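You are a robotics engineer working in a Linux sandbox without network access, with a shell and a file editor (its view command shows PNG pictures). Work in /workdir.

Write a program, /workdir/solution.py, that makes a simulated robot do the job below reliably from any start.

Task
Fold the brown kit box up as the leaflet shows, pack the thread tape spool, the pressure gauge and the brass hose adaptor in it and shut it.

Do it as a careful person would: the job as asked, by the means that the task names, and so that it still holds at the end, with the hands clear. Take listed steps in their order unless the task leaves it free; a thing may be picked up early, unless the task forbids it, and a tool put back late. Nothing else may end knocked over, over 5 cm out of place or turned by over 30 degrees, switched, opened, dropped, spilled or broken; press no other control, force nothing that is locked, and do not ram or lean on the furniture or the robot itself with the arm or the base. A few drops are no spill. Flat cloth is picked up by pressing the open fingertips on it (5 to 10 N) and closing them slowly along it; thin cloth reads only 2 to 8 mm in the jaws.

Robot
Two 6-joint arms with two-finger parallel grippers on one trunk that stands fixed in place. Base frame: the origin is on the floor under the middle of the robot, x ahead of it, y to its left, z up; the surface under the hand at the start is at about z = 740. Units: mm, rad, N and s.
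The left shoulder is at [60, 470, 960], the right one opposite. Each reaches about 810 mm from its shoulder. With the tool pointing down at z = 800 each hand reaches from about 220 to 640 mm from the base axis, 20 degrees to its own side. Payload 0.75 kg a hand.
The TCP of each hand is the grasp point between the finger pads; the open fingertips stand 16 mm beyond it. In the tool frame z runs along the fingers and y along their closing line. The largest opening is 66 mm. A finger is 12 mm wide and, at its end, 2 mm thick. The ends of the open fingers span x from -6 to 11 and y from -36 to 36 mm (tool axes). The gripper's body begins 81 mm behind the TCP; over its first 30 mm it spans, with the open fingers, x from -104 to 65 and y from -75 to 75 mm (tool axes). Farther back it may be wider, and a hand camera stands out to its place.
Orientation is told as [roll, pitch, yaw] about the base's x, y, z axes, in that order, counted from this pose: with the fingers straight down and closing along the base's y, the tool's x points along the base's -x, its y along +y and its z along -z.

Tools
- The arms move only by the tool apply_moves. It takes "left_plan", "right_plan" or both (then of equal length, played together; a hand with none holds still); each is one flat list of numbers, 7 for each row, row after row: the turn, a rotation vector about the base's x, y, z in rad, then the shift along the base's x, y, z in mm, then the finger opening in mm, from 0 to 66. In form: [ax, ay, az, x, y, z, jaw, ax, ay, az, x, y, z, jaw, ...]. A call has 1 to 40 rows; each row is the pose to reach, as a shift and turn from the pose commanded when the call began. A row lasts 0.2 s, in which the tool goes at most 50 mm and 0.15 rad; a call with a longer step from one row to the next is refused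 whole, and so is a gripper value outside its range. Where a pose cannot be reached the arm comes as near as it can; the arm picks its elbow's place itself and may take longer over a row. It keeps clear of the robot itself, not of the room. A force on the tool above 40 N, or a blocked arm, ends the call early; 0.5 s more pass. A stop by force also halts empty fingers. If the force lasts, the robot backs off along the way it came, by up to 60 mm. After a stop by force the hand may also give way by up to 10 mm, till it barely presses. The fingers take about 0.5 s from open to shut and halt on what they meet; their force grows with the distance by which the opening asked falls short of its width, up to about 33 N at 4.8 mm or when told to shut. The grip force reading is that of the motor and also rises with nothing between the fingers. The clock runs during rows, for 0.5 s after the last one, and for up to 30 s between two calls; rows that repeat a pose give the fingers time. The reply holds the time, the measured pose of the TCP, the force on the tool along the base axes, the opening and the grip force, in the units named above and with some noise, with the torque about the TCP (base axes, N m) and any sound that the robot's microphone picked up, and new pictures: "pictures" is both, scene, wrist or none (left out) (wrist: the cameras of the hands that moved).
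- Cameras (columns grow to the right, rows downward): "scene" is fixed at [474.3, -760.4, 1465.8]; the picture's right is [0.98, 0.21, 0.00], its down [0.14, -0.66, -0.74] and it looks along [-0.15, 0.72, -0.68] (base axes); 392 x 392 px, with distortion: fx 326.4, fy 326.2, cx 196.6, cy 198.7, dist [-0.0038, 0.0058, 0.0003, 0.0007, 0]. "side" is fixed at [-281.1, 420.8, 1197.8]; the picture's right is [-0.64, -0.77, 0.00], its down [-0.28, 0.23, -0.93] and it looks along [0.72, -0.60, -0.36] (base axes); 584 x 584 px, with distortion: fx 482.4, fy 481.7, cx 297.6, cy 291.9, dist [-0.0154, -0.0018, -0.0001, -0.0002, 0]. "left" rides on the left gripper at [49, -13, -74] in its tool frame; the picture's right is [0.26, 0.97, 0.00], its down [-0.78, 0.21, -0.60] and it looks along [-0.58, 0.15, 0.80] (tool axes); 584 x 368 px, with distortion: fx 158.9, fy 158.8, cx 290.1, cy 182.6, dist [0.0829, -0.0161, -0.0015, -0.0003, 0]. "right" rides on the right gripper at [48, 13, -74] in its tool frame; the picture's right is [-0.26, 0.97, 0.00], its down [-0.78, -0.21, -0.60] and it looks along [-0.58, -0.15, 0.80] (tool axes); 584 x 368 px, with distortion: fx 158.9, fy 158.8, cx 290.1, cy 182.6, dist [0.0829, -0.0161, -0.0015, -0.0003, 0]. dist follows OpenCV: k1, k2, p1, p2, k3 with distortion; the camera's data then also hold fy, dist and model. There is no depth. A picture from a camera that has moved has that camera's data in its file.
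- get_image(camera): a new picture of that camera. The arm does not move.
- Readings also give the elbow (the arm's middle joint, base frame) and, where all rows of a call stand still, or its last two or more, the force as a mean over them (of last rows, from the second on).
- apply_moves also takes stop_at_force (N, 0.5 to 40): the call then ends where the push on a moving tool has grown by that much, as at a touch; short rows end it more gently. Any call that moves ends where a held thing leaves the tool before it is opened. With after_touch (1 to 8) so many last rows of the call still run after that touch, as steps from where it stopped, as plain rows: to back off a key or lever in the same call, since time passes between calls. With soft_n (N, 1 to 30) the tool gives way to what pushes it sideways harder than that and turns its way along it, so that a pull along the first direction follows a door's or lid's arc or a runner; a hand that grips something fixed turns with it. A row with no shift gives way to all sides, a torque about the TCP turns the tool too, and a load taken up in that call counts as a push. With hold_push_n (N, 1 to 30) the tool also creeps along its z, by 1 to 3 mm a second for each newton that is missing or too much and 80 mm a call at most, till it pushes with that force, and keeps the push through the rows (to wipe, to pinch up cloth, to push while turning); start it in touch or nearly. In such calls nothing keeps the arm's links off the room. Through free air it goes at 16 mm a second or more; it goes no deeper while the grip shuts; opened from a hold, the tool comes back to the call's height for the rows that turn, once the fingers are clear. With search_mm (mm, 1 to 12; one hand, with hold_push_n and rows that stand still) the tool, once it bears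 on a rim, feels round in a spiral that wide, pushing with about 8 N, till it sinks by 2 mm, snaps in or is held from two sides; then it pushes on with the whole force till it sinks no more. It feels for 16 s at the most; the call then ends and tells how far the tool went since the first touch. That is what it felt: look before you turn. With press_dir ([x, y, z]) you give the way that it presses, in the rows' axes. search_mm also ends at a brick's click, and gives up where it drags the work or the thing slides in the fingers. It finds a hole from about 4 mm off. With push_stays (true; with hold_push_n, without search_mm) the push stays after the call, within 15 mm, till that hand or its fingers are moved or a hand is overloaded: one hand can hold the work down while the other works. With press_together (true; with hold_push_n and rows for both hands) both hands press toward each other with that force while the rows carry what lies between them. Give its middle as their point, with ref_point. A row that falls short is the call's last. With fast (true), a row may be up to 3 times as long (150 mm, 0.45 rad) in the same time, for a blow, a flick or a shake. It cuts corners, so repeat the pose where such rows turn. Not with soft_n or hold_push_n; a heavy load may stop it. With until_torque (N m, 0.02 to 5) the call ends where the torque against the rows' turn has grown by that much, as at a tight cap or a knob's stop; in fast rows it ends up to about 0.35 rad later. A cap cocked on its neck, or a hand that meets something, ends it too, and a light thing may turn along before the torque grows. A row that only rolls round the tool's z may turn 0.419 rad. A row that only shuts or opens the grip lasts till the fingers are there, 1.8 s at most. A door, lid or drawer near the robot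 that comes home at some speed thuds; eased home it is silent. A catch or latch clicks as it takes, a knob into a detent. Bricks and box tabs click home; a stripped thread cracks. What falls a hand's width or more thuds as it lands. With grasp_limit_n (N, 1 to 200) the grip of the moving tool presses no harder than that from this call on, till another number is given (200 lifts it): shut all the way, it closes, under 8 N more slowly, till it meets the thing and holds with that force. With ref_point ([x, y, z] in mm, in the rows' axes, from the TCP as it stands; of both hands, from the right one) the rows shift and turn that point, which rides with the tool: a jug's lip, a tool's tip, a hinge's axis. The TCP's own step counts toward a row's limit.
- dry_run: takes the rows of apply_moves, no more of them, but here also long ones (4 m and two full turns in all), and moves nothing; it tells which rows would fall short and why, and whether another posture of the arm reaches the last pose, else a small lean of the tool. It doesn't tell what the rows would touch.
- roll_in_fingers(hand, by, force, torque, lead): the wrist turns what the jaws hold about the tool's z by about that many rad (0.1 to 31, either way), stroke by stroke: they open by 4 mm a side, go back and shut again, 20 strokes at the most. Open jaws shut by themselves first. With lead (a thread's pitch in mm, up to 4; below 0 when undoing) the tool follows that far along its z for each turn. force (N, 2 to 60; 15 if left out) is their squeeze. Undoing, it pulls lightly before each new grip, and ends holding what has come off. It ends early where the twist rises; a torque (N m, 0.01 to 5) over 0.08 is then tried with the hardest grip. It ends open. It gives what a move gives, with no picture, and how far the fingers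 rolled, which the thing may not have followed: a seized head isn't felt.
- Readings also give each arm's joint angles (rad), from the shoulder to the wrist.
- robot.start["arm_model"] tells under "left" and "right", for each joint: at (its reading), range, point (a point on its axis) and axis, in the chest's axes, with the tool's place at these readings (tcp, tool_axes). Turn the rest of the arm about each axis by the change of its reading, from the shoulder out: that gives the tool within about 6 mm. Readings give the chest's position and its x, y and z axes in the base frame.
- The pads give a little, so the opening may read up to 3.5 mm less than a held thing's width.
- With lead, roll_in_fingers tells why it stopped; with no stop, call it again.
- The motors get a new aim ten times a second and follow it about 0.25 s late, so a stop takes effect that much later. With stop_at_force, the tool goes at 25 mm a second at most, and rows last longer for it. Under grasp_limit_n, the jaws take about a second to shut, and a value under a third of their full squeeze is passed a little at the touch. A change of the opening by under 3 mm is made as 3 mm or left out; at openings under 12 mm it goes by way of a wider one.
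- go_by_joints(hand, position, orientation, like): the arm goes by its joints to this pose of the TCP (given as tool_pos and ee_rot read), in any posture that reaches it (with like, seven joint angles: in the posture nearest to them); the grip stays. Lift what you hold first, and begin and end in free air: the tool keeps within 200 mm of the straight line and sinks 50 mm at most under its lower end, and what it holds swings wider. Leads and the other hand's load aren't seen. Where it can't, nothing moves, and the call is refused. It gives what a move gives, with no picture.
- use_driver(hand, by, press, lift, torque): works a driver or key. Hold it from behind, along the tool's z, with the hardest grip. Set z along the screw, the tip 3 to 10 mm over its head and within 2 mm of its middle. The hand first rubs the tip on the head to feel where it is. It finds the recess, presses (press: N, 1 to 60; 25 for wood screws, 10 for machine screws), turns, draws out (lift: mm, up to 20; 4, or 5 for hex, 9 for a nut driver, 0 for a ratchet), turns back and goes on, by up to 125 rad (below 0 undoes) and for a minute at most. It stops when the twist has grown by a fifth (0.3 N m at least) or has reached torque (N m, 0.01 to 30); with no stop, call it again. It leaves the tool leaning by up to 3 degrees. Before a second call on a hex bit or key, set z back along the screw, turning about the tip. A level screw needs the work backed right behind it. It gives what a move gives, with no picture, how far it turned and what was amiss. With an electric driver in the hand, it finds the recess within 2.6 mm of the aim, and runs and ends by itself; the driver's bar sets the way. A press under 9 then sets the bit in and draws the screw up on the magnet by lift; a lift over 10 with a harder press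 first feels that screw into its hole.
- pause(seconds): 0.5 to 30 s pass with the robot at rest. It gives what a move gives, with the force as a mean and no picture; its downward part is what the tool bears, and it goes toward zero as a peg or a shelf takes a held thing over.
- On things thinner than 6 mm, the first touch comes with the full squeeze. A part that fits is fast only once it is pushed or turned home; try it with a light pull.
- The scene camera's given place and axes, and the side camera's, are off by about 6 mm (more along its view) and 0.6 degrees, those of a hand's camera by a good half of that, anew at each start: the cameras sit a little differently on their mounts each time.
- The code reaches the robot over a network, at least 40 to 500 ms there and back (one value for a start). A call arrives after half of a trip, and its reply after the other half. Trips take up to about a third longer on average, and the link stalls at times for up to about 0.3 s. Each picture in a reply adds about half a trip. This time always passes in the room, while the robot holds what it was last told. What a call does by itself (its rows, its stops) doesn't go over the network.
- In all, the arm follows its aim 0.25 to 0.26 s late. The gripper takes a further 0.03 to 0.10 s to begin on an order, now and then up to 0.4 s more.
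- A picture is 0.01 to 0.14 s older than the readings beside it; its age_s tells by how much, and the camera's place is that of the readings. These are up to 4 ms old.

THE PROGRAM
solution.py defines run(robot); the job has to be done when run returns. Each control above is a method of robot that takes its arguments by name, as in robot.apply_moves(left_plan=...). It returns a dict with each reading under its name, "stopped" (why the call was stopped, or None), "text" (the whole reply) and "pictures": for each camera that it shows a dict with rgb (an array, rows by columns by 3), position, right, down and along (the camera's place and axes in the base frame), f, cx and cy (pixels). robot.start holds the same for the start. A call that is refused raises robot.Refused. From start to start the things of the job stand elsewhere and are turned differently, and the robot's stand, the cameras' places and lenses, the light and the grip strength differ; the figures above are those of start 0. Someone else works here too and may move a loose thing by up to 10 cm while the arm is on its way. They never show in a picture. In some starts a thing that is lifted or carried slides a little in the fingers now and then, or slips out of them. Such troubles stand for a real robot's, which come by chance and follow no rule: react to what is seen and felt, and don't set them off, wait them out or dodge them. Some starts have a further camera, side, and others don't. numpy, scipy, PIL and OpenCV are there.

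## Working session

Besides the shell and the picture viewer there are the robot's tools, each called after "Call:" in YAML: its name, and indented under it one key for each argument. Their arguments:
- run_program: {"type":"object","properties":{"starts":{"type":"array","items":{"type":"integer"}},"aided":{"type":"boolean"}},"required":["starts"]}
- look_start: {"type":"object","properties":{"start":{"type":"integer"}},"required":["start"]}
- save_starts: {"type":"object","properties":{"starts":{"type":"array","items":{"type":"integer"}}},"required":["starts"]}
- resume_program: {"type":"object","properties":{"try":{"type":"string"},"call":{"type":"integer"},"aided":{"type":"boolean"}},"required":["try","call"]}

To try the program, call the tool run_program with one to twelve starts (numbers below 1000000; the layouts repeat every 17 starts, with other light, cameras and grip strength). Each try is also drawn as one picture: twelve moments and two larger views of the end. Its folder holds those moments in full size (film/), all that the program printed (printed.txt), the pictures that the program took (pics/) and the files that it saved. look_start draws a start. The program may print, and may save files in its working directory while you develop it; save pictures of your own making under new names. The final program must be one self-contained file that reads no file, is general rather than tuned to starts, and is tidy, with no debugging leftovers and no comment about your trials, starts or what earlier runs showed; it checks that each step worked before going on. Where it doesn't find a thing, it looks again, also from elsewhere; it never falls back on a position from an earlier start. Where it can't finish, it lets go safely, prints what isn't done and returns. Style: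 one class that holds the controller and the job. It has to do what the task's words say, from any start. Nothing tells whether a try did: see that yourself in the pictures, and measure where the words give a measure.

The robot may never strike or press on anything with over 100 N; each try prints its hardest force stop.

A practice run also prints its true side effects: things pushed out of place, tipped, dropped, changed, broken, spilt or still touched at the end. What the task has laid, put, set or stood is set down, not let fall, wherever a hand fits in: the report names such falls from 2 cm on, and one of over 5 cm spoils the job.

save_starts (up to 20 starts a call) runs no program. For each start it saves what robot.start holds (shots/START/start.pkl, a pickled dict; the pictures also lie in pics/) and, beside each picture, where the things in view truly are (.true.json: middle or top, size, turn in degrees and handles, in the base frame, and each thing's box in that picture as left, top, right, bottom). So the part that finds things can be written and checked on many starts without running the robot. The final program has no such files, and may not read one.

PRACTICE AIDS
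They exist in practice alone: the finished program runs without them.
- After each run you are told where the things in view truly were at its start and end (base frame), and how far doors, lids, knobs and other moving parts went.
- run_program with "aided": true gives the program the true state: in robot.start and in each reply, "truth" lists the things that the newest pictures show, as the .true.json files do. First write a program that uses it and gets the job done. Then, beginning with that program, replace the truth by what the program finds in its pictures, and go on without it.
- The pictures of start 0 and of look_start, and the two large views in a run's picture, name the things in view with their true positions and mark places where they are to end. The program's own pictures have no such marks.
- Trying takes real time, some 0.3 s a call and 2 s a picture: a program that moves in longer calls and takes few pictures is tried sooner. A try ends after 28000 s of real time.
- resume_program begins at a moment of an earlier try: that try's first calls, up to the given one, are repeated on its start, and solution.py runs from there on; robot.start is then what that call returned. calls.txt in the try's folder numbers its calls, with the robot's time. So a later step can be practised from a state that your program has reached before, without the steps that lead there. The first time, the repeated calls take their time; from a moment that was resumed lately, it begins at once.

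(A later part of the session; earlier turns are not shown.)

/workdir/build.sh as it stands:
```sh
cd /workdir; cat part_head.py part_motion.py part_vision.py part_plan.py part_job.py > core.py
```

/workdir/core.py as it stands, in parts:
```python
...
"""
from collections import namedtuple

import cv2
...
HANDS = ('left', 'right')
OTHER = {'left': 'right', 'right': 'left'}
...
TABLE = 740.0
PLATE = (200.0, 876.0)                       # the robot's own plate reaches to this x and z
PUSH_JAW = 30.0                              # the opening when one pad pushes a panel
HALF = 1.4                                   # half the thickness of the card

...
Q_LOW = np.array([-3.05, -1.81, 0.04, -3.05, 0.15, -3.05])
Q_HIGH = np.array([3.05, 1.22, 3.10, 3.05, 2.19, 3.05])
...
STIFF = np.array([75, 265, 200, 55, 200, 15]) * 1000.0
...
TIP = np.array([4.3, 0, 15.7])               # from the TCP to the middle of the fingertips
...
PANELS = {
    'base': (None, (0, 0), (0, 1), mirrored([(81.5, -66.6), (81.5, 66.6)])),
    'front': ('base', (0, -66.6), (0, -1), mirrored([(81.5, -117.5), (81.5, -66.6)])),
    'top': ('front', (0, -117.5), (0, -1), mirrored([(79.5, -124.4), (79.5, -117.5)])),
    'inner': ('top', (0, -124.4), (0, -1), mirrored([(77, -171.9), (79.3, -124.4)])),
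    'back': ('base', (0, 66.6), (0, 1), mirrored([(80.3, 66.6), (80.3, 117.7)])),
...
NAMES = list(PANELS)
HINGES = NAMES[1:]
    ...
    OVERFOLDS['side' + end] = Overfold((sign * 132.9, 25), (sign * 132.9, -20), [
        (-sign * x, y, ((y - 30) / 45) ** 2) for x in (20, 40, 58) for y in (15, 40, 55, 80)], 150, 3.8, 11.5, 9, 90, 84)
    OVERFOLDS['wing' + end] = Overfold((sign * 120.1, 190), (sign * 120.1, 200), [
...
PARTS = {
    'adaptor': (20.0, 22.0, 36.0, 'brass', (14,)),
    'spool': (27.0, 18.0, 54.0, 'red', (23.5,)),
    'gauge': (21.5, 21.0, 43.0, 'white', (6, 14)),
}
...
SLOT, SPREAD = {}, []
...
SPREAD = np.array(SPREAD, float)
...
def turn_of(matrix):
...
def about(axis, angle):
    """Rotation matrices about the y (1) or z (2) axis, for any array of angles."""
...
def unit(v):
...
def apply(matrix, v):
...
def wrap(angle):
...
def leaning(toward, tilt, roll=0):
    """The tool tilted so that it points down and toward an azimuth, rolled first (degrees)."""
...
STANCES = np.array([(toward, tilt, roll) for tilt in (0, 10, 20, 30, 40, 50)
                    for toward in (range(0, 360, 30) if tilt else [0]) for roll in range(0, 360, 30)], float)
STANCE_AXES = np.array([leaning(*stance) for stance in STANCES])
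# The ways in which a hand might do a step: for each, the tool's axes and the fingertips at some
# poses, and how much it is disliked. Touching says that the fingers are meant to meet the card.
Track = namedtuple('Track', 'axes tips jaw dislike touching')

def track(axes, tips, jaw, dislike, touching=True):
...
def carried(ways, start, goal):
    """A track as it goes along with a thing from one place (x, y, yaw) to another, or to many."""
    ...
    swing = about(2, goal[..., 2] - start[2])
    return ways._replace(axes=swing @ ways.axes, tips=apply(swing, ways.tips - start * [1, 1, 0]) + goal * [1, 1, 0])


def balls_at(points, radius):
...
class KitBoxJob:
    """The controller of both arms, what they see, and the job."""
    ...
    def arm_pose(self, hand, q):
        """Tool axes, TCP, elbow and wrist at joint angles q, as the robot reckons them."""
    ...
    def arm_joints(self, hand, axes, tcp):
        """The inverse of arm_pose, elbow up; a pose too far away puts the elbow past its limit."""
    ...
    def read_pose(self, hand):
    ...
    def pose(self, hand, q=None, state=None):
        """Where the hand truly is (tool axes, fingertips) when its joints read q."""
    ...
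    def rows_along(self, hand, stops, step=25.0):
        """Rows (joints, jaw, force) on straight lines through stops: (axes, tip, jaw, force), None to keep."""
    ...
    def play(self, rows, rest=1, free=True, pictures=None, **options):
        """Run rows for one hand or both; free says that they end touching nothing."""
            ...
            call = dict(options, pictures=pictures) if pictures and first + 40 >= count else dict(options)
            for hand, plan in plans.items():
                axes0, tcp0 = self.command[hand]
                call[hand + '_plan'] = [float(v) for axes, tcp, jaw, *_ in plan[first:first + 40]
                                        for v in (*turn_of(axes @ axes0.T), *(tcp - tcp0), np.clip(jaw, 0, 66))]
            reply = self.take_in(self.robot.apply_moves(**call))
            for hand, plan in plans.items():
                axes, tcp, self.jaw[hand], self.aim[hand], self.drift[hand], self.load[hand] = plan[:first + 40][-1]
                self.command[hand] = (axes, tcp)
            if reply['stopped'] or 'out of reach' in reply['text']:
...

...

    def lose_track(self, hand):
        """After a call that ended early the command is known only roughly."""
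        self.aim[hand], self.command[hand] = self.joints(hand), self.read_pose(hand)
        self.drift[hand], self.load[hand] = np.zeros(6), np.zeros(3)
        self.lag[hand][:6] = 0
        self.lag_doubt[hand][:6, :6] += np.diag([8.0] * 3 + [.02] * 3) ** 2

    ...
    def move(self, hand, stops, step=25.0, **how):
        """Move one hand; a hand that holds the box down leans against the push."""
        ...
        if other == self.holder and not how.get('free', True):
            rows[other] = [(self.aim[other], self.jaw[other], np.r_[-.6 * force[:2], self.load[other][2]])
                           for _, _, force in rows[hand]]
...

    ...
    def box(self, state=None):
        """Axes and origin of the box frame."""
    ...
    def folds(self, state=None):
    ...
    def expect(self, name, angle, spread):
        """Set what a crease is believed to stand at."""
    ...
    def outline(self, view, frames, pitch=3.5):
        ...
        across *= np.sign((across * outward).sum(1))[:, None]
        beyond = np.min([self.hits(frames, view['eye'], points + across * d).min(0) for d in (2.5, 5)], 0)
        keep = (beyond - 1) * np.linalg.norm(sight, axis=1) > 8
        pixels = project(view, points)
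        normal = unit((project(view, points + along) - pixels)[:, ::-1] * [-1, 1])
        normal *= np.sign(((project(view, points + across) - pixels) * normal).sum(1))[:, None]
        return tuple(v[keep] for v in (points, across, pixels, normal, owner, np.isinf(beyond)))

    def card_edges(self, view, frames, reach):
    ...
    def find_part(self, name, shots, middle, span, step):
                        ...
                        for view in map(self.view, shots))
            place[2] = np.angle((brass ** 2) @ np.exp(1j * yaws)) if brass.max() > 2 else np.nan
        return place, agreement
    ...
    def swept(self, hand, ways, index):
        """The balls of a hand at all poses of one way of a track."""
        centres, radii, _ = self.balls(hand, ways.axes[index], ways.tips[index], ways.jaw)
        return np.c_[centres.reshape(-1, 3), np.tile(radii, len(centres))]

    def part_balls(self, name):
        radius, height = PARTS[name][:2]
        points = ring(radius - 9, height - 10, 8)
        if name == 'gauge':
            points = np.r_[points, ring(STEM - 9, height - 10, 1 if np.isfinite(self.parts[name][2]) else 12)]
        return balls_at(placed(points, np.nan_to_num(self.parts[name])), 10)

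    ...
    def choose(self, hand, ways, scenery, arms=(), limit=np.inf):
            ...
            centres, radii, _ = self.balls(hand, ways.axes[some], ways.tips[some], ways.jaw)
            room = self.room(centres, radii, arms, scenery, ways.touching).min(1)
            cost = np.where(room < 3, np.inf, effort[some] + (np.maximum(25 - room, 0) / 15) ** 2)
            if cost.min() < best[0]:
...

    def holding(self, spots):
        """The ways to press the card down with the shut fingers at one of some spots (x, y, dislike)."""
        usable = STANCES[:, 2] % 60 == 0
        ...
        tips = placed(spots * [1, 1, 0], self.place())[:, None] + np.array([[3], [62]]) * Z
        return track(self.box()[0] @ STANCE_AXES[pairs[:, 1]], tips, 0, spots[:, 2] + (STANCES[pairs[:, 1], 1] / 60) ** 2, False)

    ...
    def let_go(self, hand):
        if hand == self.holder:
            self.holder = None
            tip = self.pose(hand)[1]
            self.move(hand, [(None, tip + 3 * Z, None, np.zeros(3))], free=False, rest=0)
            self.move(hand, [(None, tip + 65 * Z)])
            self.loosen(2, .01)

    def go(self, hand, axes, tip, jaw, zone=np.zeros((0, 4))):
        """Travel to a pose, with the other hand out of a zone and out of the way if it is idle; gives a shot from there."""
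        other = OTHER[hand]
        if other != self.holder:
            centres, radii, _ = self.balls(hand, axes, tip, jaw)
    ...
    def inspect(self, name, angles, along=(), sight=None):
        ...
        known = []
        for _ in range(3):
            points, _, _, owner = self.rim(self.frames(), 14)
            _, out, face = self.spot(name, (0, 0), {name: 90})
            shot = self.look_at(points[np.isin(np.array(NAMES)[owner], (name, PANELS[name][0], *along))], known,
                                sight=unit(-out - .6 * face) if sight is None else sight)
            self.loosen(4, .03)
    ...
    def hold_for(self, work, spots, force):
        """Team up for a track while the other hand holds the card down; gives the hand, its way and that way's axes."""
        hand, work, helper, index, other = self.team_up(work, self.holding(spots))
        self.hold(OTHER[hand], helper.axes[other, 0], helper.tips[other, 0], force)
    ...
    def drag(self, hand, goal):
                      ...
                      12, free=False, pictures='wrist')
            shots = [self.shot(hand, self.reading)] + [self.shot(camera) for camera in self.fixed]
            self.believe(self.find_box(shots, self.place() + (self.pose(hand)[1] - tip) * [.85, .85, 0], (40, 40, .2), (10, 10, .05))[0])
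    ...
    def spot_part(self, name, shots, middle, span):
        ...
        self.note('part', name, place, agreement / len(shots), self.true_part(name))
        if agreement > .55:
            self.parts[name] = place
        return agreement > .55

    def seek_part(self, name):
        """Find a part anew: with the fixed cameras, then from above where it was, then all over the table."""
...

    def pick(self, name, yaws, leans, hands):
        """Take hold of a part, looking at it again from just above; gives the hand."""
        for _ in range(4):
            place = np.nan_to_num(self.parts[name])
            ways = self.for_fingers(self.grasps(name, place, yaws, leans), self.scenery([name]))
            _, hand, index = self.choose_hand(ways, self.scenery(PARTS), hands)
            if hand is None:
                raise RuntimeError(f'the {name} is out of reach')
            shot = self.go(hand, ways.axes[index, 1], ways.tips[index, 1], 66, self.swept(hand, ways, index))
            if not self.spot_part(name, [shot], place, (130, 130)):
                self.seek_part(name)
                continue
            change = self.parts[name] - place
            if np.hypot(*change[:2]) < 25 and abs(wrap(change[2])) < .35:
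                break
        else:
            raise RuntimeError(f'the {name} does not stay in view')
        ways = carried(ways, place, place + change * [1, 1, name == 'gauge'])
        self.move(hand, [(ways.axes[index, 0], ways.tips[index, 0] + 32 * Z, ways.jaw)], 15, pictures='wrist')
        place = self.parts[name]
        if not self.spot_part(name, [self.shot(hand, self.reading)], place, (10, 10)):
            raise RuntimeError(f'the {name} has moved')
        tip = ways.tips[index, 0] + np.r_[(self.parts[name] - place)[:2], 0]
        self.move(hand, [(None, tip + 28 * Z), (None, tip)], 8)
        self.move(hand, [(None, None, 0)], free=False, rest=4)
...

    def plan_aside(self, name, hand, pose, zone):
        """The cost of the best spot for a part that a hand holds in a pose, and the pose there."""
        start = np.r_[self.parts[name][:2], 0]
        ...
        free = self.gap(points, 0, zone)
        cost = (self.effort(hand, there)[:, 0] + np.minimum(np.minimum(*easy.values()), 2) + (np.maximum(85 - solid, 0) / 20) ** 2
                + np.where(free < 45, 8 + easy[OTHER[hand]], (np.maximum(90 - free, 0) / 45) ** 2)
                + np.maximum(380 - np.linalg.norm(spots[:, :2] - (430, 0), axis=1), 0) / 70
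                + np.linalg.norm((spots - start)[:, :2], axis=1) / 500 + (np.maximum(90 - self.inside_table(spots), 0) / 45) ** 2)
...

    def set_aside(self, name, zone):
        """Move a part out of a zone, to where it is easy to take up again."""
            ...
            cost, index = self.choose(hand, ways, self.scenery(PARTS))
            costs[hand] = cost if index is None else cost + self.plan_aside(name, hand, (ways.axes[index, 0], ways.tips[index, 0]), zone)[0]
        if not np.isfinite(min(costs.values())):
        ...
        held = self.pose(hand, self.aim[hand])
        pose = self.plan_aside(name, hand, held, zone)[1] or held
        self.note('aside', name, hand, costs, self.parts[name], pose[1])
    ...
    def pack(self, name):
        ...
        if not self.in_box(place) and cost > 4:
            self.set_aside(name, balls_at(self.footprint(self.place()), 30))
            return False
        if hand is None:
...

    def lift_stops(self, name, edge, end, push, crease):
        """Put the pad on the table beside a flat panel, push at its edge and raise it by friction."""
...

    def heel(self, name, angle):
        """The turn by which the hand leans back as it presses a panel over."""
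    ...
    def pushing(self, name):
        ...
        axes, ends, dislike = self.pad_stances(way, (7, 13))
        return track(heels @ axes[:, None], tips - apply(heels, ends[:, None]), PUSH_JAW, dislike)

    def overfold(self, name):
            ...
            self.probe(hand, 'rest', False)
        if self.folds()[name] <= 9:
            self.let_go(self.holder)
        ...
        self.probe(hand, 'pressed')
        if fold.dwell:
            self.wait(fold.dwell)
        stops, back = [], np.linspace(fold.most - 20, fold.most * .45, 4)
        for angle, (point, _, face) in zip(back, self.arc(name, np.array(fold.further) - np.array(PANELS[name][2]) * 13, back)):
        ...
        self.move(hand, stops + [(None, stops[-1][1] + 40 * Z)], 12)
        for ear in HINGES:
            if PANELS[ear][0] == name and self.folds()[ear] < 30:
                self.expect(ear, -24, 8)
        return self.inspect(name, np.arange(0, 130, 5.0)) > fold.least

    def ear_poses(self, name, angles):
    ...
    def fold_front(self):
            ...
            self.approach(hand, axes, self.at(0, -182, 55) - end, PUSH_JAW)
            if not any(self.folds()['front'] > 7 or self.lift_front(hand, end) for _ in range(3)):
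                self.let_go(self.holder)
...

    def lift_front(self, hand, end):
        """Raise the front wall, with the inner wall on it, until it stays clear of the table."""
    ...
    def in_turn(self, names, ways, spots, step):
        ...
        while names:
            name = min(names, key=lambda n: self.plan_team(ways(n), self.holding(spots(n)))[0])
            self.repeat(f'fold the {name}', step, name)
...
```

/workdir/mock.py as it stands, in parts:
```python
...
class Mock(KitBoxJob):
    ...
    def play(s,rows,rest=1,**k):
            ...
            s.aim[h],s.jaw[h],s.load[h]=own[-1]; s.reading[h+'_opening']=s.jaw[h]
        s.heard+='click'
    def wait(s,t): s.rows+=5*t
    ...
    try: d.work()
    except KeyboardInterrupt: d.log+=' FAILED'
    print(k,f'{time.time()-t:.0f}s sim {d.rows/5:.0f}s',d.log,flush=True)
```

View /workdir/runs/051_start9/film.png

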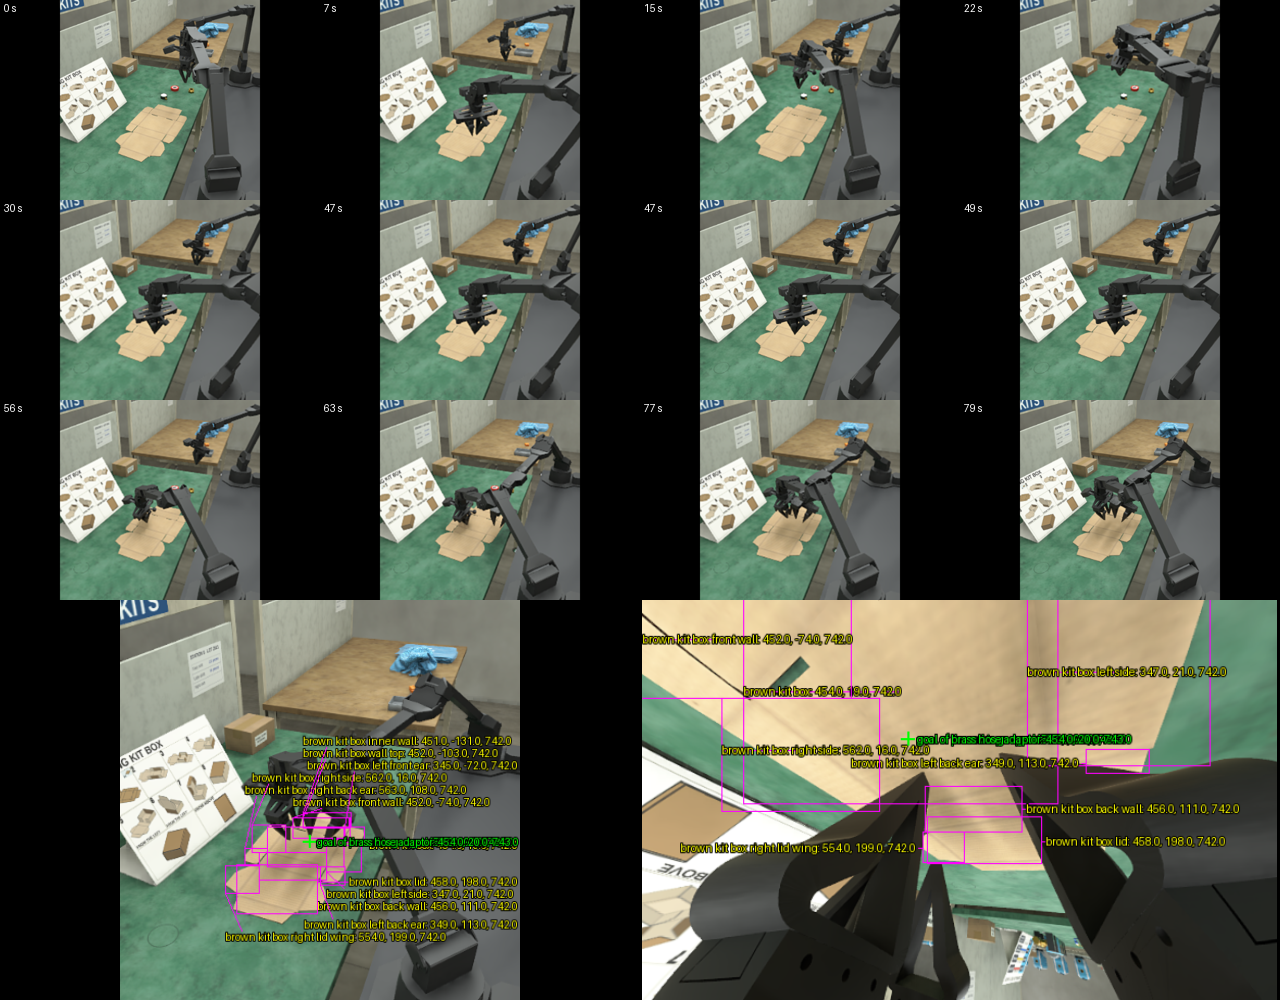

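```bash
cd /workdir; cat > solution.py <<'EOF'
import sys; sys.path.insert(0,'/workdir')
from devc import *
def job(d):
    rng=np.random.default_rng(1); out=[]
    def rows(h,poses,jaw):
        a0,t0=d.command[h]; return [float(v) for a,t in poses for v in (*turn_of(a@a0.T),*(t-t0),jaw)]
    def fine(h,P):
        q=np.array([d.arm_joints(h,*p) for p in P])
        return not((q<Q_LOW+[.3,.1,.6,.8,.2,.8]).any() or (q>Q_HIGH-[.3,.1,.1,.8,.1,.8]).any()),q
    d.scenery=lambda *a: np.zeros((0,4)); d.park('right')
    for k in range(9):
        while True:
            mid=np.array([rng.uniform(350,480),rng.uniform(-20,120),840]); A=leaning(rng.uniform(-180,0),rng.uniform(0,45),rng.uniform(0,360))
            ok,q=fine('left',[(A,mid)])
            if ok and d.arm_pose('left',q)[3][0,0]>290: break
        d.travel('left',A,mid,float([0,30,66][k%3]),rest=4); n=0
        c,r,_=d.balls('left',*d.pose('left'),d.jaw['left']); own=np.c_[c,r]
        while n<55:
            az=np.radians(rng.uniform(-190,10)); way=unit(np.array([np.cos(az),np.sin(az),rng.uniform(-.3,.6)]))
            Ar=leaning(np.degrees(az)+180+rng.uniform(-110,110),rng.uniform(0,45),rng.uniform(0,360)); jaw=float(rng.choice([0,30,66]))
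            P=[(Ar,mid+way*x+Z*0) for x in np.arange(260,0,-7.)]
            ok,q=fine('right',P)
            if not ok or d.arm_pose('right',q)[3][:,0].min()<290: continue
            c,r,_=d.balls('right',Ar,P[0][1]+Ar@TIP,jaw)
            if d.gap(c,r,own)<50: continue
            n+=1
            o=d.robot.dry_run(right_plan=rows('right',P,jaw)); out.append((P,jaw,d.read_pose('left'),d.jaw['left'],d.command['left'],d.jaw['right'],o['text']))
        d.play({'right':[(d.aim['right'],float([0,30,66][k//3]),np.zeros(3))]},rest=4)
    d.park('left'); plate=[]
    while len(plate)<120:
        Ar=leaning(rng.uniform(-100,100),rng.uniform(0,50),rng.uniform(0,360)); y=rng.uniform(-330,200); z=rng.uniform(755,800)
        P=[(Ar,np.array([x,y,z])) for x in np.arange(440,170,-7.)]
        ok,q=fine('right',P[:30])
        if ok: plate.append((P,d.robot.dry_run(right_plan=rows('right',P,66.))['text']))
    pickle.dump((out,plate,d.shoulder),open('dry.pkl','wb'))
def run(robot): session(robot,job)
EOF
cat > dry.py <<'EOF'
import sys,re
from devc import *
out,plate,sh=pickle.load(open(sys.argv[1],'rb'))
d=KitBoxJob.__new__(KitBoxJob); d.shoulder=sh; d.state=np.zeros(len(SPREAD))
def B(h,p,j): c,r,_=d.balls(h,p[0],p[1]+p[0]@TIP,j); return c,r
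S=[]
for P,jaw,L,lj,Lc,rj,t in out:
    m=re.search(r'row (\d+): the arm would meet the other arm; short by ([\d.]+)',t)
    if not m or int(m[1])<3: continue
    i=int(m[1])-1; p=(P[i][0],P[i][1]+unit(P[0][1]-P[1][1])*float(m[2]))
    S.append((p,jaw,L,lj,Lc,rj))
if __name__=='__main__':
  print(len(out),len(S))
  for tag in('read','cmd','nowjaw'):
    g=[];pairs=[]
    for p,jaw,L,lj,Lc,rj in S:
        c,r=B('right',p,rj if tag=='nowjaw' else jaw); c2,r2=B('left',Lc if tag=='cmd' else L,lj)
        D=np.linalg.norm(c[:,None]-c2,axis=2)-r[:,None]-r2; g.append(D.min()); pairs.append(np.unravel_index(D.argmin(),D.shape))
    g=np.array(g); print(tag,np.percentile(g,[0,5,25,50,75,95,100]))
    if tag=='read':
        pairs=np.array(pairs)
        for b in range(24):
            s=(pairs==b).any(1)
            if s.any(): print(b,s.sum(),np.percentile(g[s],[0,50,100]),end=' | ')
        print()
  g=[]
  for P,t in plate:
    m=re.search(r"row (\d+): the arm would meet the robot's body; short by ([\d.]+)",t)
    if not m or int(m[1])<3: continue
    i=int(m[1])-1; c,r=B('right',(P[i][0],P[i][1]+X*float(m[2])),66)
    D=np.hypot(np.maximum(c[:,0]-PLATE[0],0),np.maximum(c[:,2]-PLATE[1],0))-r; g.append((D.min(),D.argmin(),*c[D.argmin()]))
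  g=np.array(g); print('plate',len(g),np.percentile(g[:,0],[0,5,25,50,75,95,100])); print(g[g[:,0].argsort()][::4])
EOF
```

```text
(no output)
```

Call:
run_program:
  starts: [9]

```text
start 9: the program ran to its end; ended at 249 s after 635 calls; force stops 0; side effects: none; picture: runs/053_start9/film.png
truly, at the start (base frame, mm): brown kit box middle [432.0, 16.0, 741.0], turned -5.0 degrees; thread tape spool middle [454.0, -380.0, 749.0], turned 156.0 degrees; brown kit box inside top [432.0, 17.0, 743.0], turned -5.0 degrees; pressure gauge middle [481.0, -247.0, 750.0], turned -133.0 degrees; brass hose adaptor middle [342.0, -387.0, 751.0], turned -171.0 degrees; brown kit box left side middle [325.0, 26.0, 741.0], turned to -0.0 degrees (shut 90.0, open 0.0); brown kit box left front ear middle [317.0, -66.0, 741.0], turned to -0.0 degrees (shut 90.0, open 0.0); brown kit box left back ear middle [334.0, 117.0, 741.0], turned to 0.0 degrees (shut 90.0, open 0.0); brown kit box front wall middle [423.0, -76.0, 741.0], turned to -0.0 degrees (shut 90.0, open 0.0); brown kit box inner wall middle [418.0, -133.0, 741.0], turned to -0.0 degrees (shut 90.0, open 0.0); brown kit box back wall middle [441.0, 108.0, 741.0], turned to -0.0 degrees (shut 90.0, open 0.0); brown kit box wall top middle [421.0, -105.0, 741.0], turned to -0.0 degrees (shut 90.0, open 0.0); brown kit box left lid wing middle [354.0, 206.0, 741.0], turned to 0.0 degrees (shut 90.0, open 0.0); brown kit box lid middle [449.0, 194.0, 741.0], turned to -0.0 degrees (shut 90.0, open 0.0); brown kit box right side middle [539.0, 6.0, 741.0], turned to -0.0 degrees (shut 90.0, open 0.0); brown kit box right front ear middle [530.0, -86.0, 741.0], turned to -0.0 degrees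 (shut 90.0, open 0.0)
truly, at the end (base frame, mm): brown kit box middle [432.0, 16.0, 741.0], turned -5.0 degrees; thread tape spool middle [454.0, -380.0, 749.0], turned 156.0 degrees; brown kit box inside top [432.0, 17.0, 743.0], turned -5.0 degrees; pressure gauge middle [481.0, -247.0, 750.0], turned -133.0 degrees; brass hose adaptor middle [342.0, -387.0, 751.0], turned -171.0 degrees; brown kit box left lid wing middle [354.0, 206.0, 741.0], turned to 0.0 degrees (shut 90.0, open 0.0); brown kit box lid flap middle [457.0, 276.0, 741.0], turned to 0.0 degrees (shut 90.0, open 0.0); brown kit box lid middle [449.0, 194.0, 741.0], turned to -0.0 degrees (shut 90.0, open 0.0); brown kit box left back ear middle [334.0, 117.0, 741.0], turned to 0.0 degrees (shut 90.0, open 0.0); brown kit box inner wall middle [418.0, -133.0, 741.0], turned to -0.0 degrees (shut 90.0, open 0.0); brown kit box wall top middle [421.0, -105.0, 741.0], turned to -0.0 degrees (shut 90.0, open 0.0); brown kit box back wall middle [441.0, 108.0, 741.0], turned to -0.0 degrees (shut 90.0, open 0.0); brown kit box right lid wing middle [545.0, 188.0, 741.0], turned to 0.0 degrees (shut 90.0, open 0.0); brown kit box left front ear middle [317.0, -66.0, 741.0], turned to -0.0 degrees (shut 90.0, open 0.0); brown kit box front wall middle [423.0, -76.0, 741.0], turned to -0.0 degrees (shut 90.0, open 0.0); brown kit box left side middle [325.0, 26.0, 741.0], turned to -0.0 degrees (shut 90.0, open 0.0)
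truly, parts that move: brown kit box left side turns from 90 (shut) to 0 (open) degrees: -0 at the start, -0 to -0 on the way, -0 at the end; brown kit box left front ear turns from 90 (shut) to 0 (open) degrees: -0 at the start, -0 to -0 on the way, -0 at the end; brown kit box left back ear turns from 90 (shut) to 0 (open) degrees: 0 at the start, 0 to 0 on the way, 0 at the end; brown kit box front wall turns from 90 (shut) to 0 (open) degrees: -0 at the start, -0 to -0 on the way, -0 at the end; brown kit box inner wall turns from 90 (shut) to 0 (open) degrees: -0 at the start, -0 to -0 on the way, -0 at the end; brown kit box back wall turns from 90 (shut) to 0 (open) degrees: -0 at the start, -0 to -0 on the way, -0 at the end; brown kit box wall top turns from 90 (shut) to 0 (open) degrees: -0 at the start, -0 to -0 on the way, -0 at the end; brown kit box left lid wing turns from 90 (shut) to 0 (open) degrees: 0 at the start, 0 to 0 on the way, 0 at the end
```

```bash
cd /workdir; cut -c1-200 runs/053_start9/out.txt | tail -5; python3 dry.py runs/053_start9/dry.pkl
```

```text
495 289
read [-64.3 -50.9 -37.9 -27.9 -17.7  -4.1   7.8]
4 14 [-39.2 -26.8 -12.4] | 8 3 [-28.9 -28.1 -26.6] | 9 18 [-39.2 -27.   -1.4] | 10 70 [-50.7 -29.7   2.7] | 11 24 [-56.4 -35.1 -11.1] | 12 14 [-57.6 -38.7 -22.8] | 13 76 [-52.7 -33.3  -7. ] | 14 18 [-38.8 -22.6  -1.4] | 15 19 [-36.3 -27.  -11.9] | 16 192 [-64.3 -24.    7.8] | 17 41 [-55.  -32.3 -11.7] | 18 26 [-26.3 -11.5   7.8] | 19 12 [-14.3  -4.8   7.8] | 20 3 [-9.6 -7.1 -6.1] | 
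cmd [-59.5 -48.  -37.8 -28.7 -15.5  -4.1   5.1]
nowjaw [-64.3 -50.9 -37.8 -27.7 -17.3  -4.2   7.8]
plate 116 [-38.  -38.  -28.  -26.  -25.1 -21.  -21. ]
[[ -38.    16.   170.8  -61.3  869.6]
 [ -38.    16.   198.5 -266.8  804.6]
 [ -38.    16.   147.3 -133.6  862.4]
 [ -37.1   16.   113.3 -118.3  876.9]
 [ -33.5   16.   204.5 -106.6  844.7]
 [ -32.7   16.   205.3   89.9  846. ]
 [ -30.5   16.   207.5 -215.   813.5]
 [ -28.2   18.   207.8   15.4  864.5]
 [ -27.5   16.   144.1  -84.4  886.5]
 [ -26.3   16.   167.8   -7.4  887.7]
 [ -26.    13.   191.7 -185.7  866.8]
 [ -26.    13.   196.2 -176.4  851.2]
 [ -26.    10.   191.1 -280.3  873.7]
 [ -26.    13.   194.4 -221.8  812.6]
 [ -26.    10.   198.2 -385.2  807.5]
 [ -26.    13.   199.3  -50.1  863.1]
 [ -26.    13.   198.    13.1  830.2]
 [ -26.    13.   186.2 -112.2  858.7]
 [ -26.    13.   190.8 -202.5  873.3]
 [ -26.    13.   186.2 -169.1  865.5]
 [ -25.9   16.   159.4 -162.2  888.1]
 [ -25.3   13.   177.  -213.3  876.7]
 [ -25.     4.   190.1  -22.8  857.2]
 [ -25.     9.   187.9 -205.2  848. ]
 [ -25.     4.   184.1 -293.4  848.7]
 [ -25.    12.   203.   -78.2  864.2]
 [ -23.4   10.   202.6 -274.5  876.1]
 [ -21.    14.   188.8 -147.2  846.2]
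 [ -21.    14.   193.5 -121.1  834. ]]
```

```bash
cd /workdir
cat > ed.py <<'EOF'
def sub(f,*pairs):
    p=f'/workdir/part_{f}.py'; s=open(p).read()
    for a,b in zip(pairs[::2],pairs[1::2]):
        assert s.count(a)==1,(s.count(a),a)
        s=s.replace(a,b)
    open(p,'w').write(s)
def between(f,a,b,new):
    p=f'/workdir/part_{f}.py'; s=open(p).read(); assert s.count(a)==1,(s.count(a),a); i=s.index(a); j=s.index(b,i) if b else len(s)
    open(p,'w').write(s[:i]+new+s[j:])
EOF
python3 - <<'EOF'
from ed import *
sub('head','from collections import namedtuple\n','import re\nfrom collections import namedtuple\n',
'''# poses, and how much it is disliked. Touching says that the fingers are meant to meet the card.
Track = namedtuple('Track', 'axes tips jaw dislike touching')''',
'''# poses, and how much it is disliked. Touching says that the fingers are meant to meet the card;
# push is the level force that the hand exerts at the first pose.
Track = namedtuple('Track', 'axes tips jaw dislike touching push', defaults=[np.zeros(3)])''',
'''    return ways._replace(axes=swing @ ways.axes, tips=apply(swing, ways.tips - start * [1, 1, 0]) + goal * [1, 1, 0])''',
'''    return ways._replace(axes=swing @ ways.axes, tips=apply(swing, ways.tips - start * [1, 1, 0]) + goal * [1, 1, 0],
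                         push=swing[..., 0, 0, :, :] @ ways.push)''',
"150, 3.8, 11.5, 9, 90, 84)","150, 3.8, 10, 9, 90, 84)",
"HALF = 1.4 ","LIFT_PUSH = 13.0                             # how hard it pushes at a panel's edge to lift it by friction\nBRACE = 0.6                                  # the share of a push that the holding hand takes up\nHALF = 1.4 ")
sub('motion','''            for hand, plan in plans.items():
                axes, tcp, self.jaw[hand], self.aim[hand], self.drift[hand], self.load[hand] = plan[:first + 40][-1]
                self.command[hand] = (axes, tcp)
            if reply['stopped'] or 'out of reach' in reply['text']:
                for hand in plans:
                    self.lose_track(hand)
                raise RuntimeError(f"a move ended early ({reply['stopped'] or 'out of reach'})")
''','''            short = re.search(r'out of reach.*?row (\\d+)', reply['text'])
            done = first + (int(short[1]) - 1 if short else 40)
            for hand, plan in plans.items():
                if done:
                    axes, tcp, self.jaw[hand], self.aim[hand], self.drift[hand], self.load[hand] = plan[:done][-1]
                    self.command[hand] = (axes, tcp)
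                if reply['stopped'] or short:
                    self.lose_track(hand, bool(reply['stopped']))
            if reply['stopped'] or short:
                raise RuntimeError(f"a move ended early ({reply['stopped'] or 'out of reach'})")
''',
'''    def lose_track(self, hand):
        """After a call that ended early the command is known only roughly."""
        self.aim[hand], self.command[hand] = self.joints(hand), self.read_pose(hand)
        self.drift[hand], self.load[hand] = np.zeros(6), np.zeros(3)
        self.lag[hand][:6] = 0
        self.lag_doubt''','''    def lose_track(self, hand, backed_off):
        """After a call that ended early the command is known only roughly."""
        if backed_off:
            self.aim[hand], self.command[hand] = self.joints(hand), self.read_pose(hand)
            self.drift[hand], self.load[hand] = np.zeros(6), np.zeros(3)
            self.lag[hand][:6] = 0
        self.lag_doubt''',
"np.r_[-.6 * force[:2]","np.r_[-BRACE * force[:2]")
sub('plan','''        centres, radii, _ = self.balls(hand, ways.axes[index], ways.tips[index], ways.jaw)
        return np.c_[centres.reshape(-1, 3), np.tile(radii, len(centres))]
''','''        centres, radii, _ = self.balls(hand, ways.axes[index], ways.tips[index], ways.jaw)
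        return np.r_[np.c_[centres.reshape(-1, 3), np.tile(radii, len(centres))],
                     np.c_[self.strained(hand, centres[0], ways.push), radii - 12]]

    def strained(self, hand, centres, push):
        """Where a hand's balls are commanded to be while it pushes: the soft waist has to lead."""
        reach = centres - self.shoulder[hand]
        return self.shoulder[hand] + apply(about(2, np.cross(reach[..., :1, :], push)[..., 2] / STIFF[0]), reach)
''',
'''            room = self.room(centres, radii, arms, scenery, ways.touching).min(1)
''','''            room = np.minimum(self.room(centres, radii, arms, scenery, ways.touching).min(1),
                              self.gap(self.strained(hand, centres[:, 0], ways.push), radii - 6, arms))
''',
'''    def holding(self, spots):
        """The ways to press the card down with the shut fingers at one of some spots (x, y, dislike)."""''',
'''    def holding(self, spots, against=np.zeros(3)):
        """The ways to press the card down with the shut fingers at one of some spots (x, y, dislike), against a push."""''',
'''        return track(self.box()[0] @ STANCE_AXES[pairs[:, 1]], tips, 0, spots[:, 2] + (STANCES[pairs[:, 1], 1] / 60) ** 2, False)''',
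'''        dislike = spots[:, 2] + (STANCES[pairs[:, 1], 1] / 60) ** 2
        return track(self.box()[0] @ STANCE_AXES[pairs[:, 1]], tips, 0, dislike, False)._replace(push=-BRACE * against)''')
sub('vision','''        beyond = np.min([self.hits(frames, view['eye'], points + across * d).min(0) for d in (2.5, 5)], 0)
        keep = (beyond - 1) * np.linalg.norm(sight, axis=1) > 8
''','''        beyond = np.min([self.hits(frames, view['eye'], points + across * d) for d in (2.5, 5)], 0)
        clear = np.array([abs((points - frames[name][1]) @ frames[name][0][:, 2]) > 6 for name in NAMES])
        keep = (np.isinf(beyond) | (beyond > 1) & clear).all(0)
''',"np.isinf(beyond)))\n","np.isinf(beyond).all(0)))\n")
sub('job',"self.team_up(work, self.holding(spots))","self.team_up(work, self.holding(spots, work.push))",
"        return track(heels @ axes[:, None], tips - apply(heels, ends[:, None]), PUSH_JAW, dislike)",
"        return track(heels @ axes[:, None], tips - apply(heels, ends[:, None]), PUSH_JAW, dislike)._replace(push=-LIFT_PUSH * way)",
"sight=unit(-out - .6 * face) if","sight=unit(-out - .1 * face) if",
"            name = min(names, key=lambda n: self.plan_team(ways(n), self.holding(spots(n)))[0])",
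"            name = min(names, key=lambda n: self.plan_team(ways(n), self.holding(spots(n), ways(n).push))[0])",
'''        self.holder = None
        for hand in HANDS:
            axes, tip = self.pose(hand)
            if tip[2] < TABLE + 120:
                jaw = min(66, max(self.jaw[hand], self.reading[hand + '_opening'] + 12))
                self.move(hand, [(axes, tip, jaw, np.zeros(3)), (), (), (None, tip - axes[:, 2] * 30), (None, tip - axes[:, 2] * 30 + 55 * Z)],
                          10, free=False, grasp_limit_n=200)
''','''        self.holder = None
        self.play({hand: self.rows_along(hand, [(*self.pose(hand), None, np.zeros(3))], 10) for hand in HANDS}, free=False)
        for hand in HANDS:
            axes, tip = self.pose(hand)
            if tip[2] < TABLE + 120:
                jaw = min(66, max(self.jaw[hand], self.reading[hand + '_opening'] + 12))
                back = tip - axes[:, 2] * 30
                self.move(hand, [(axes, tip, jaw), (), (), (None, back),
                                 (None, back + 55 * Z + 20 * unit(tip - self.pose(OTHER[hand])[1]))], 10, grasp_limit_n=200)
''')
between('job','    def lift_stops(','    def heel(','''    def lift(self, hand, name, edge, end, press, pushes, folds):
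        """Put the pad on the table beside a flat panel, push at its edge and raise it by friction through some folds.

        The pushes are those along the panel, at first and at last, and across it. Gives whether the pad kept its hold,
        which shows in the jaws being forced open a little.
        """
        def holds():
            return self.reading[hand + '_opening'] > idle + .5

        (start, way, _), idle = self.spot(name, edge, folds[0]), self.reading[hand + '_opening']
        aside, outside = self.steer(start, way), start + way * 7 - Z * HALF - end
        self.move(hand, [(None, outside + 7 * Z)])
        self.move(hand, [(None, outside, None, -press * Z), (None, outside - way * 7),
                         (None, None, None, pushes[0] * (aside - way) - .7 * press * Z)], 4, free=False)
        self.probe(hand, 'at edge')
        if holds():
            stops = []
            for share, fold in zip(np.linspace(0, 1, len(folds))[1:], folds[1:]):
                point, out, face = self.spot(name, edge, fold)
                stops.append((None, point - face * HALF - end, None,
                              np.interp(share, (.2, .8), pushes[:2]) * (aside - out) + face * pushes[2] * min(1, share * 4.5)))
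            self.move(hand, stops, 4.5, free=False)
            self.probe(hand, 'lifted')
        held = holds()
        self.move(hand, [(None, self.pose(hand, self.aim[hand])[1] + way * 10 + 6 * Z, None, np.zeros(3)),
                         (None, outside + way * 6 + 45 * Z)], 10, pictures='wrist')
        self.loosen(3, .02)
        return held

''')
between('job','''        for _ in range(3):
            if self.folds()[name] > 9:''','''        if self.folds()[name] <= 9:''','''        children = [child for child in HINGES if PANELS[child][0] == name]
        for press in (5, 8, 11):
            if self.folds()[name] > 9:
                break
            held = self.lift(hand, name, fold.edge, end, press, (LIFT_PUSH, LIFT_PUSH, fold.crease), [{name: a} for a in range(0, 46, 5)])
            self.expect(name, 17 * held, 3)
            shots = [self.shot(hand, self.reading)]
            self.fit(shots)
            if not held:
                self.measure(shots, name, np.arange(0, 25, 4.0), children)
            self.probe(hand, 'rest', False)
''')
sub('job','''        if fold.dwell:
            self.wait(fold.dwell)
''','''        if (self.pose(hand)[1] - stops[-1][1])[2] < -10:
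            self.expect(name, 0, 10)
            raise RuntimeError(f'the {name} was not under the finger')
        if fold.dwell:
            self.wait(fold.dwell)
            self.probe(hand, 'dwelt')
''','''        for ear in HINGES:
            if PANELS[ear][0] == name and self.folds()[ear] < 30:
                self.expect(ear, -24, 8)
        return self.inspect(name, np.arange(0, 130, 5.0)) > fold.least
''','''        for ear in children:
            self.expect(ear, -24, 10)
        angle = self.inspect(name, np.arange(0, 130, 5.0), children)
        for ear in children:
            self.expect(ear, np.interp(angle, (83, 96), (0, -46)), 7)
        return angle > fold.least
''','''if not any(self.folds()['front'] > 7 or self.lift_front(hand, end) for _ in range(3)):''',
'''if not any(self.folds()['front'] > 7 or self.lift_front(hand, end, press) for press in (5, 8, 11)):''')
between('job','    def lift_front(','''        shots = [self.shot(hand, self.reading)]''','''    def lift_front(self, hand, end, press):
        """Raise the front wall, with the inner wall on it, until it stays clear of the table."""
        held = self.lift(hand, 'inner', (0, -171.9), end, press, (10, 6, 2), [{'front': a, 'top': 0, 'inner': 0} for a in range(0, 41, 4)])
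        self.expect('front', 13 if held else 5, 5)
''')
between('job','''    def pick(self''','''        self.move(hand, [(None, tip + 28 * Z), (None, tip)], 8)''','''    def pick(self, name, yaws, leans, hands):
        """Take hold of a part, looking at it again from above and from close by; gives the hand."""
        for _ in range(5):
            place = np.nan_to_num(self.parts[name])
            ways = self.for_fingers(self.grasps(name, place, yaws, leans), self.scenery([name]))
            _, hand, index = self.choose_hand(ways, self.scenery(PARTS), hands)
            if hand is None:
                raise RuntimeError(f'the {name} is out of reach')
            shot = self.go(hand, ways.axes[index, 1], ways.tips[index, 1], 66, self.swept(hand, ways, index))
            if not self.spot_part(name, [shot], place, (130, 130)):
                self.seek_part(name)
                continue
            change = (self.parts[name] - place) * [1, 1, name == 'gauge']
            if not (np.hypot(*change[:2]) < 25 and abs(wrap(change[2])) < .35):
                continue
            ways, place = carried(ways, place, place + change), self.parts[name]
            self.move(hand, [(ways.axes[index, 0], ways.tips[index, 0] + 32 * Z, ways.jaw)], 15, pictures='wrist')
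            if self.spot_part(name, [self.shot(hand, self.reading)], place, (10, 10)):
                break
        else:
            raise RuntimeError(f'the {name} does not stay in view')
        tip = ways.tips[index, 0] + np.r_[(self.parts[name] - place)[:2], 0]
''')
sub('vision',"if brass.max() > 2 else np.nan","if brass.max() > 2 else np.nan")
sub('job','''        if agreement > .55:
            self.parts[name] = place
''','''        if agreement > .55:
            if np.isnan(place[2]) and np.hypot(*(place - self.parts.get(name, place))[:2]) < 10:
                place[2] = self.parts.get(name, place)[2]
            self.parts[name] = place
''')
EOF
sed -i "s/        s.heard+='click'/        s.heard+='click'\n    def lift(s,h,*a): KitBoxJob.lift(s,h,*a); return True/; s/    except KeyboardInterrupt: d.log+=' FAILED'/    except (KeyboardInterrupt,RuntimeError) as e: d.log+=f' FAILED {e}'/" mock.py; sh build.sh; OMP_NUM_THREADS=1 python3 mock.py [4] v | tail -22 | cut -c1-220
```

```text
place [485.  -33.    0.7] (np.float64(4.99492241746693), array([485. , -64. ,  -0.9])) 869 12
shift right [485.  -33.    0.7] [485.  -64.   -0.9]
team 0.09 right [1, None]
DONE pack the adaptor
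team inf None [None, None]
place [485.  -64.   -0.9] (np.float64(1.5819442632167937), array([423. ,  -2. ,  -0.9])) 968 1
shift right [485.  -64.   -0.9] [423.   -2.   -0.9]
team 0.2 left [0, None]
DONE pack the spool
aside gauge right {'left': inf, 'right': np.float64(5.680759359322241)} [ 682.3 -220.1   -0.5] [ 682.3 -240.1  746.5]
AGAIN pack the gauge
aside gauge right {'left': inf, 'right': np.float64(4.1871780783317885)} [ 682.3 -240.1   -0.5] [ 682.3 -240.1  746.5]
AGAIN pack the gauge
aside gauge right {'left': inf, 'right': np.float64(4.187328348861827)} [ 682.3 -240.1   -0.5] [ 682.3 -240.1  746.5]
AGAIN pack the gauge
aside gauge right {'left': inf, 'right': np.float64(4.187897109688285)} [ 682.3 -240.1   -0.5] [ 682.3 -240.1  746.5]
AGAIN pack the gauge
aside gauge right {'left': inf, 'right': np.float64(4.188880264615817)} [ 682.3 -240.1   -0.5] [ 682.3 -240.1  746.5]
AGAIN pack the gauge
aside gauge right {'left': inf, 'right': np.float64(4.190273703255783)} [ 682.3 -240.1   -0.5] [ 682.3 -240.1  746.5]
AGAIN pack the gauge
4 49s sim 799s  [sp r 561,-200] [ad r 621,-259] >l(454,91,25) side-:1.1 >l(392,60,40) side+:2.1 be+:0.6 fe-:0.8 >l(423,60,40) be-:0.9 >l(485,122,85) fe+:1.1 [sp r 380,0] [ga r 682,-220] [sp l 380,380] >l(516,-2,10) front
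```

```bash
cd /workdir; python3 - <<'EOF'
from ed import *
sub('job','''    def plan_aside(self, name, hand, pose, zone):
        """The cost of the best spot for a part that a hand holds in a pose, and the pose there."""''',
'''    def plan_aside(self, name, hand, pose, zone, away):
        """The cost of the best spot for a part that a hand holds in a pose, and the pose there.

        The spot is to be outside a zone, easy to take the part from and some way from the middle of the work.
        """''',
"np.minimum(np.minimum(*easy.values()), 2)","np.minimum(np.minimum(*easy.values()), 8)",
"np.maximum(380 - np.linalg.norm","np.maximum(away - np.linalg.norm",
"def set_aside(self, name, zone):","def set_aside(self, name, zone, away=380):",
"ways.tips[index, 0]), zone)[0]","ways.tips[index, 0]), zone, away)[0]",
"self.plan_aside(name, hand, held, zone)[1]","self.plan_aside(name, hand, held, zone, away)[1]",
"balls_at(self.footprint(self.place()), 30))\n","balls_at(self.footprint(self.place()), 30), 0)\n")
EOF
sh build.sh; (OMP_NUM_THREADS=1 nohup python3 mock.py "range(4,17)" > mock.txt 2>&1 &)
cat > solution.py <<'EOF'
import sys; sys.path.insert(0,'/workdir')
from devc import *
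def run(robot): session(robot,until=lambda d:len(d.done)>=8,probing=True)
EOF
```

```text
(no output)
```

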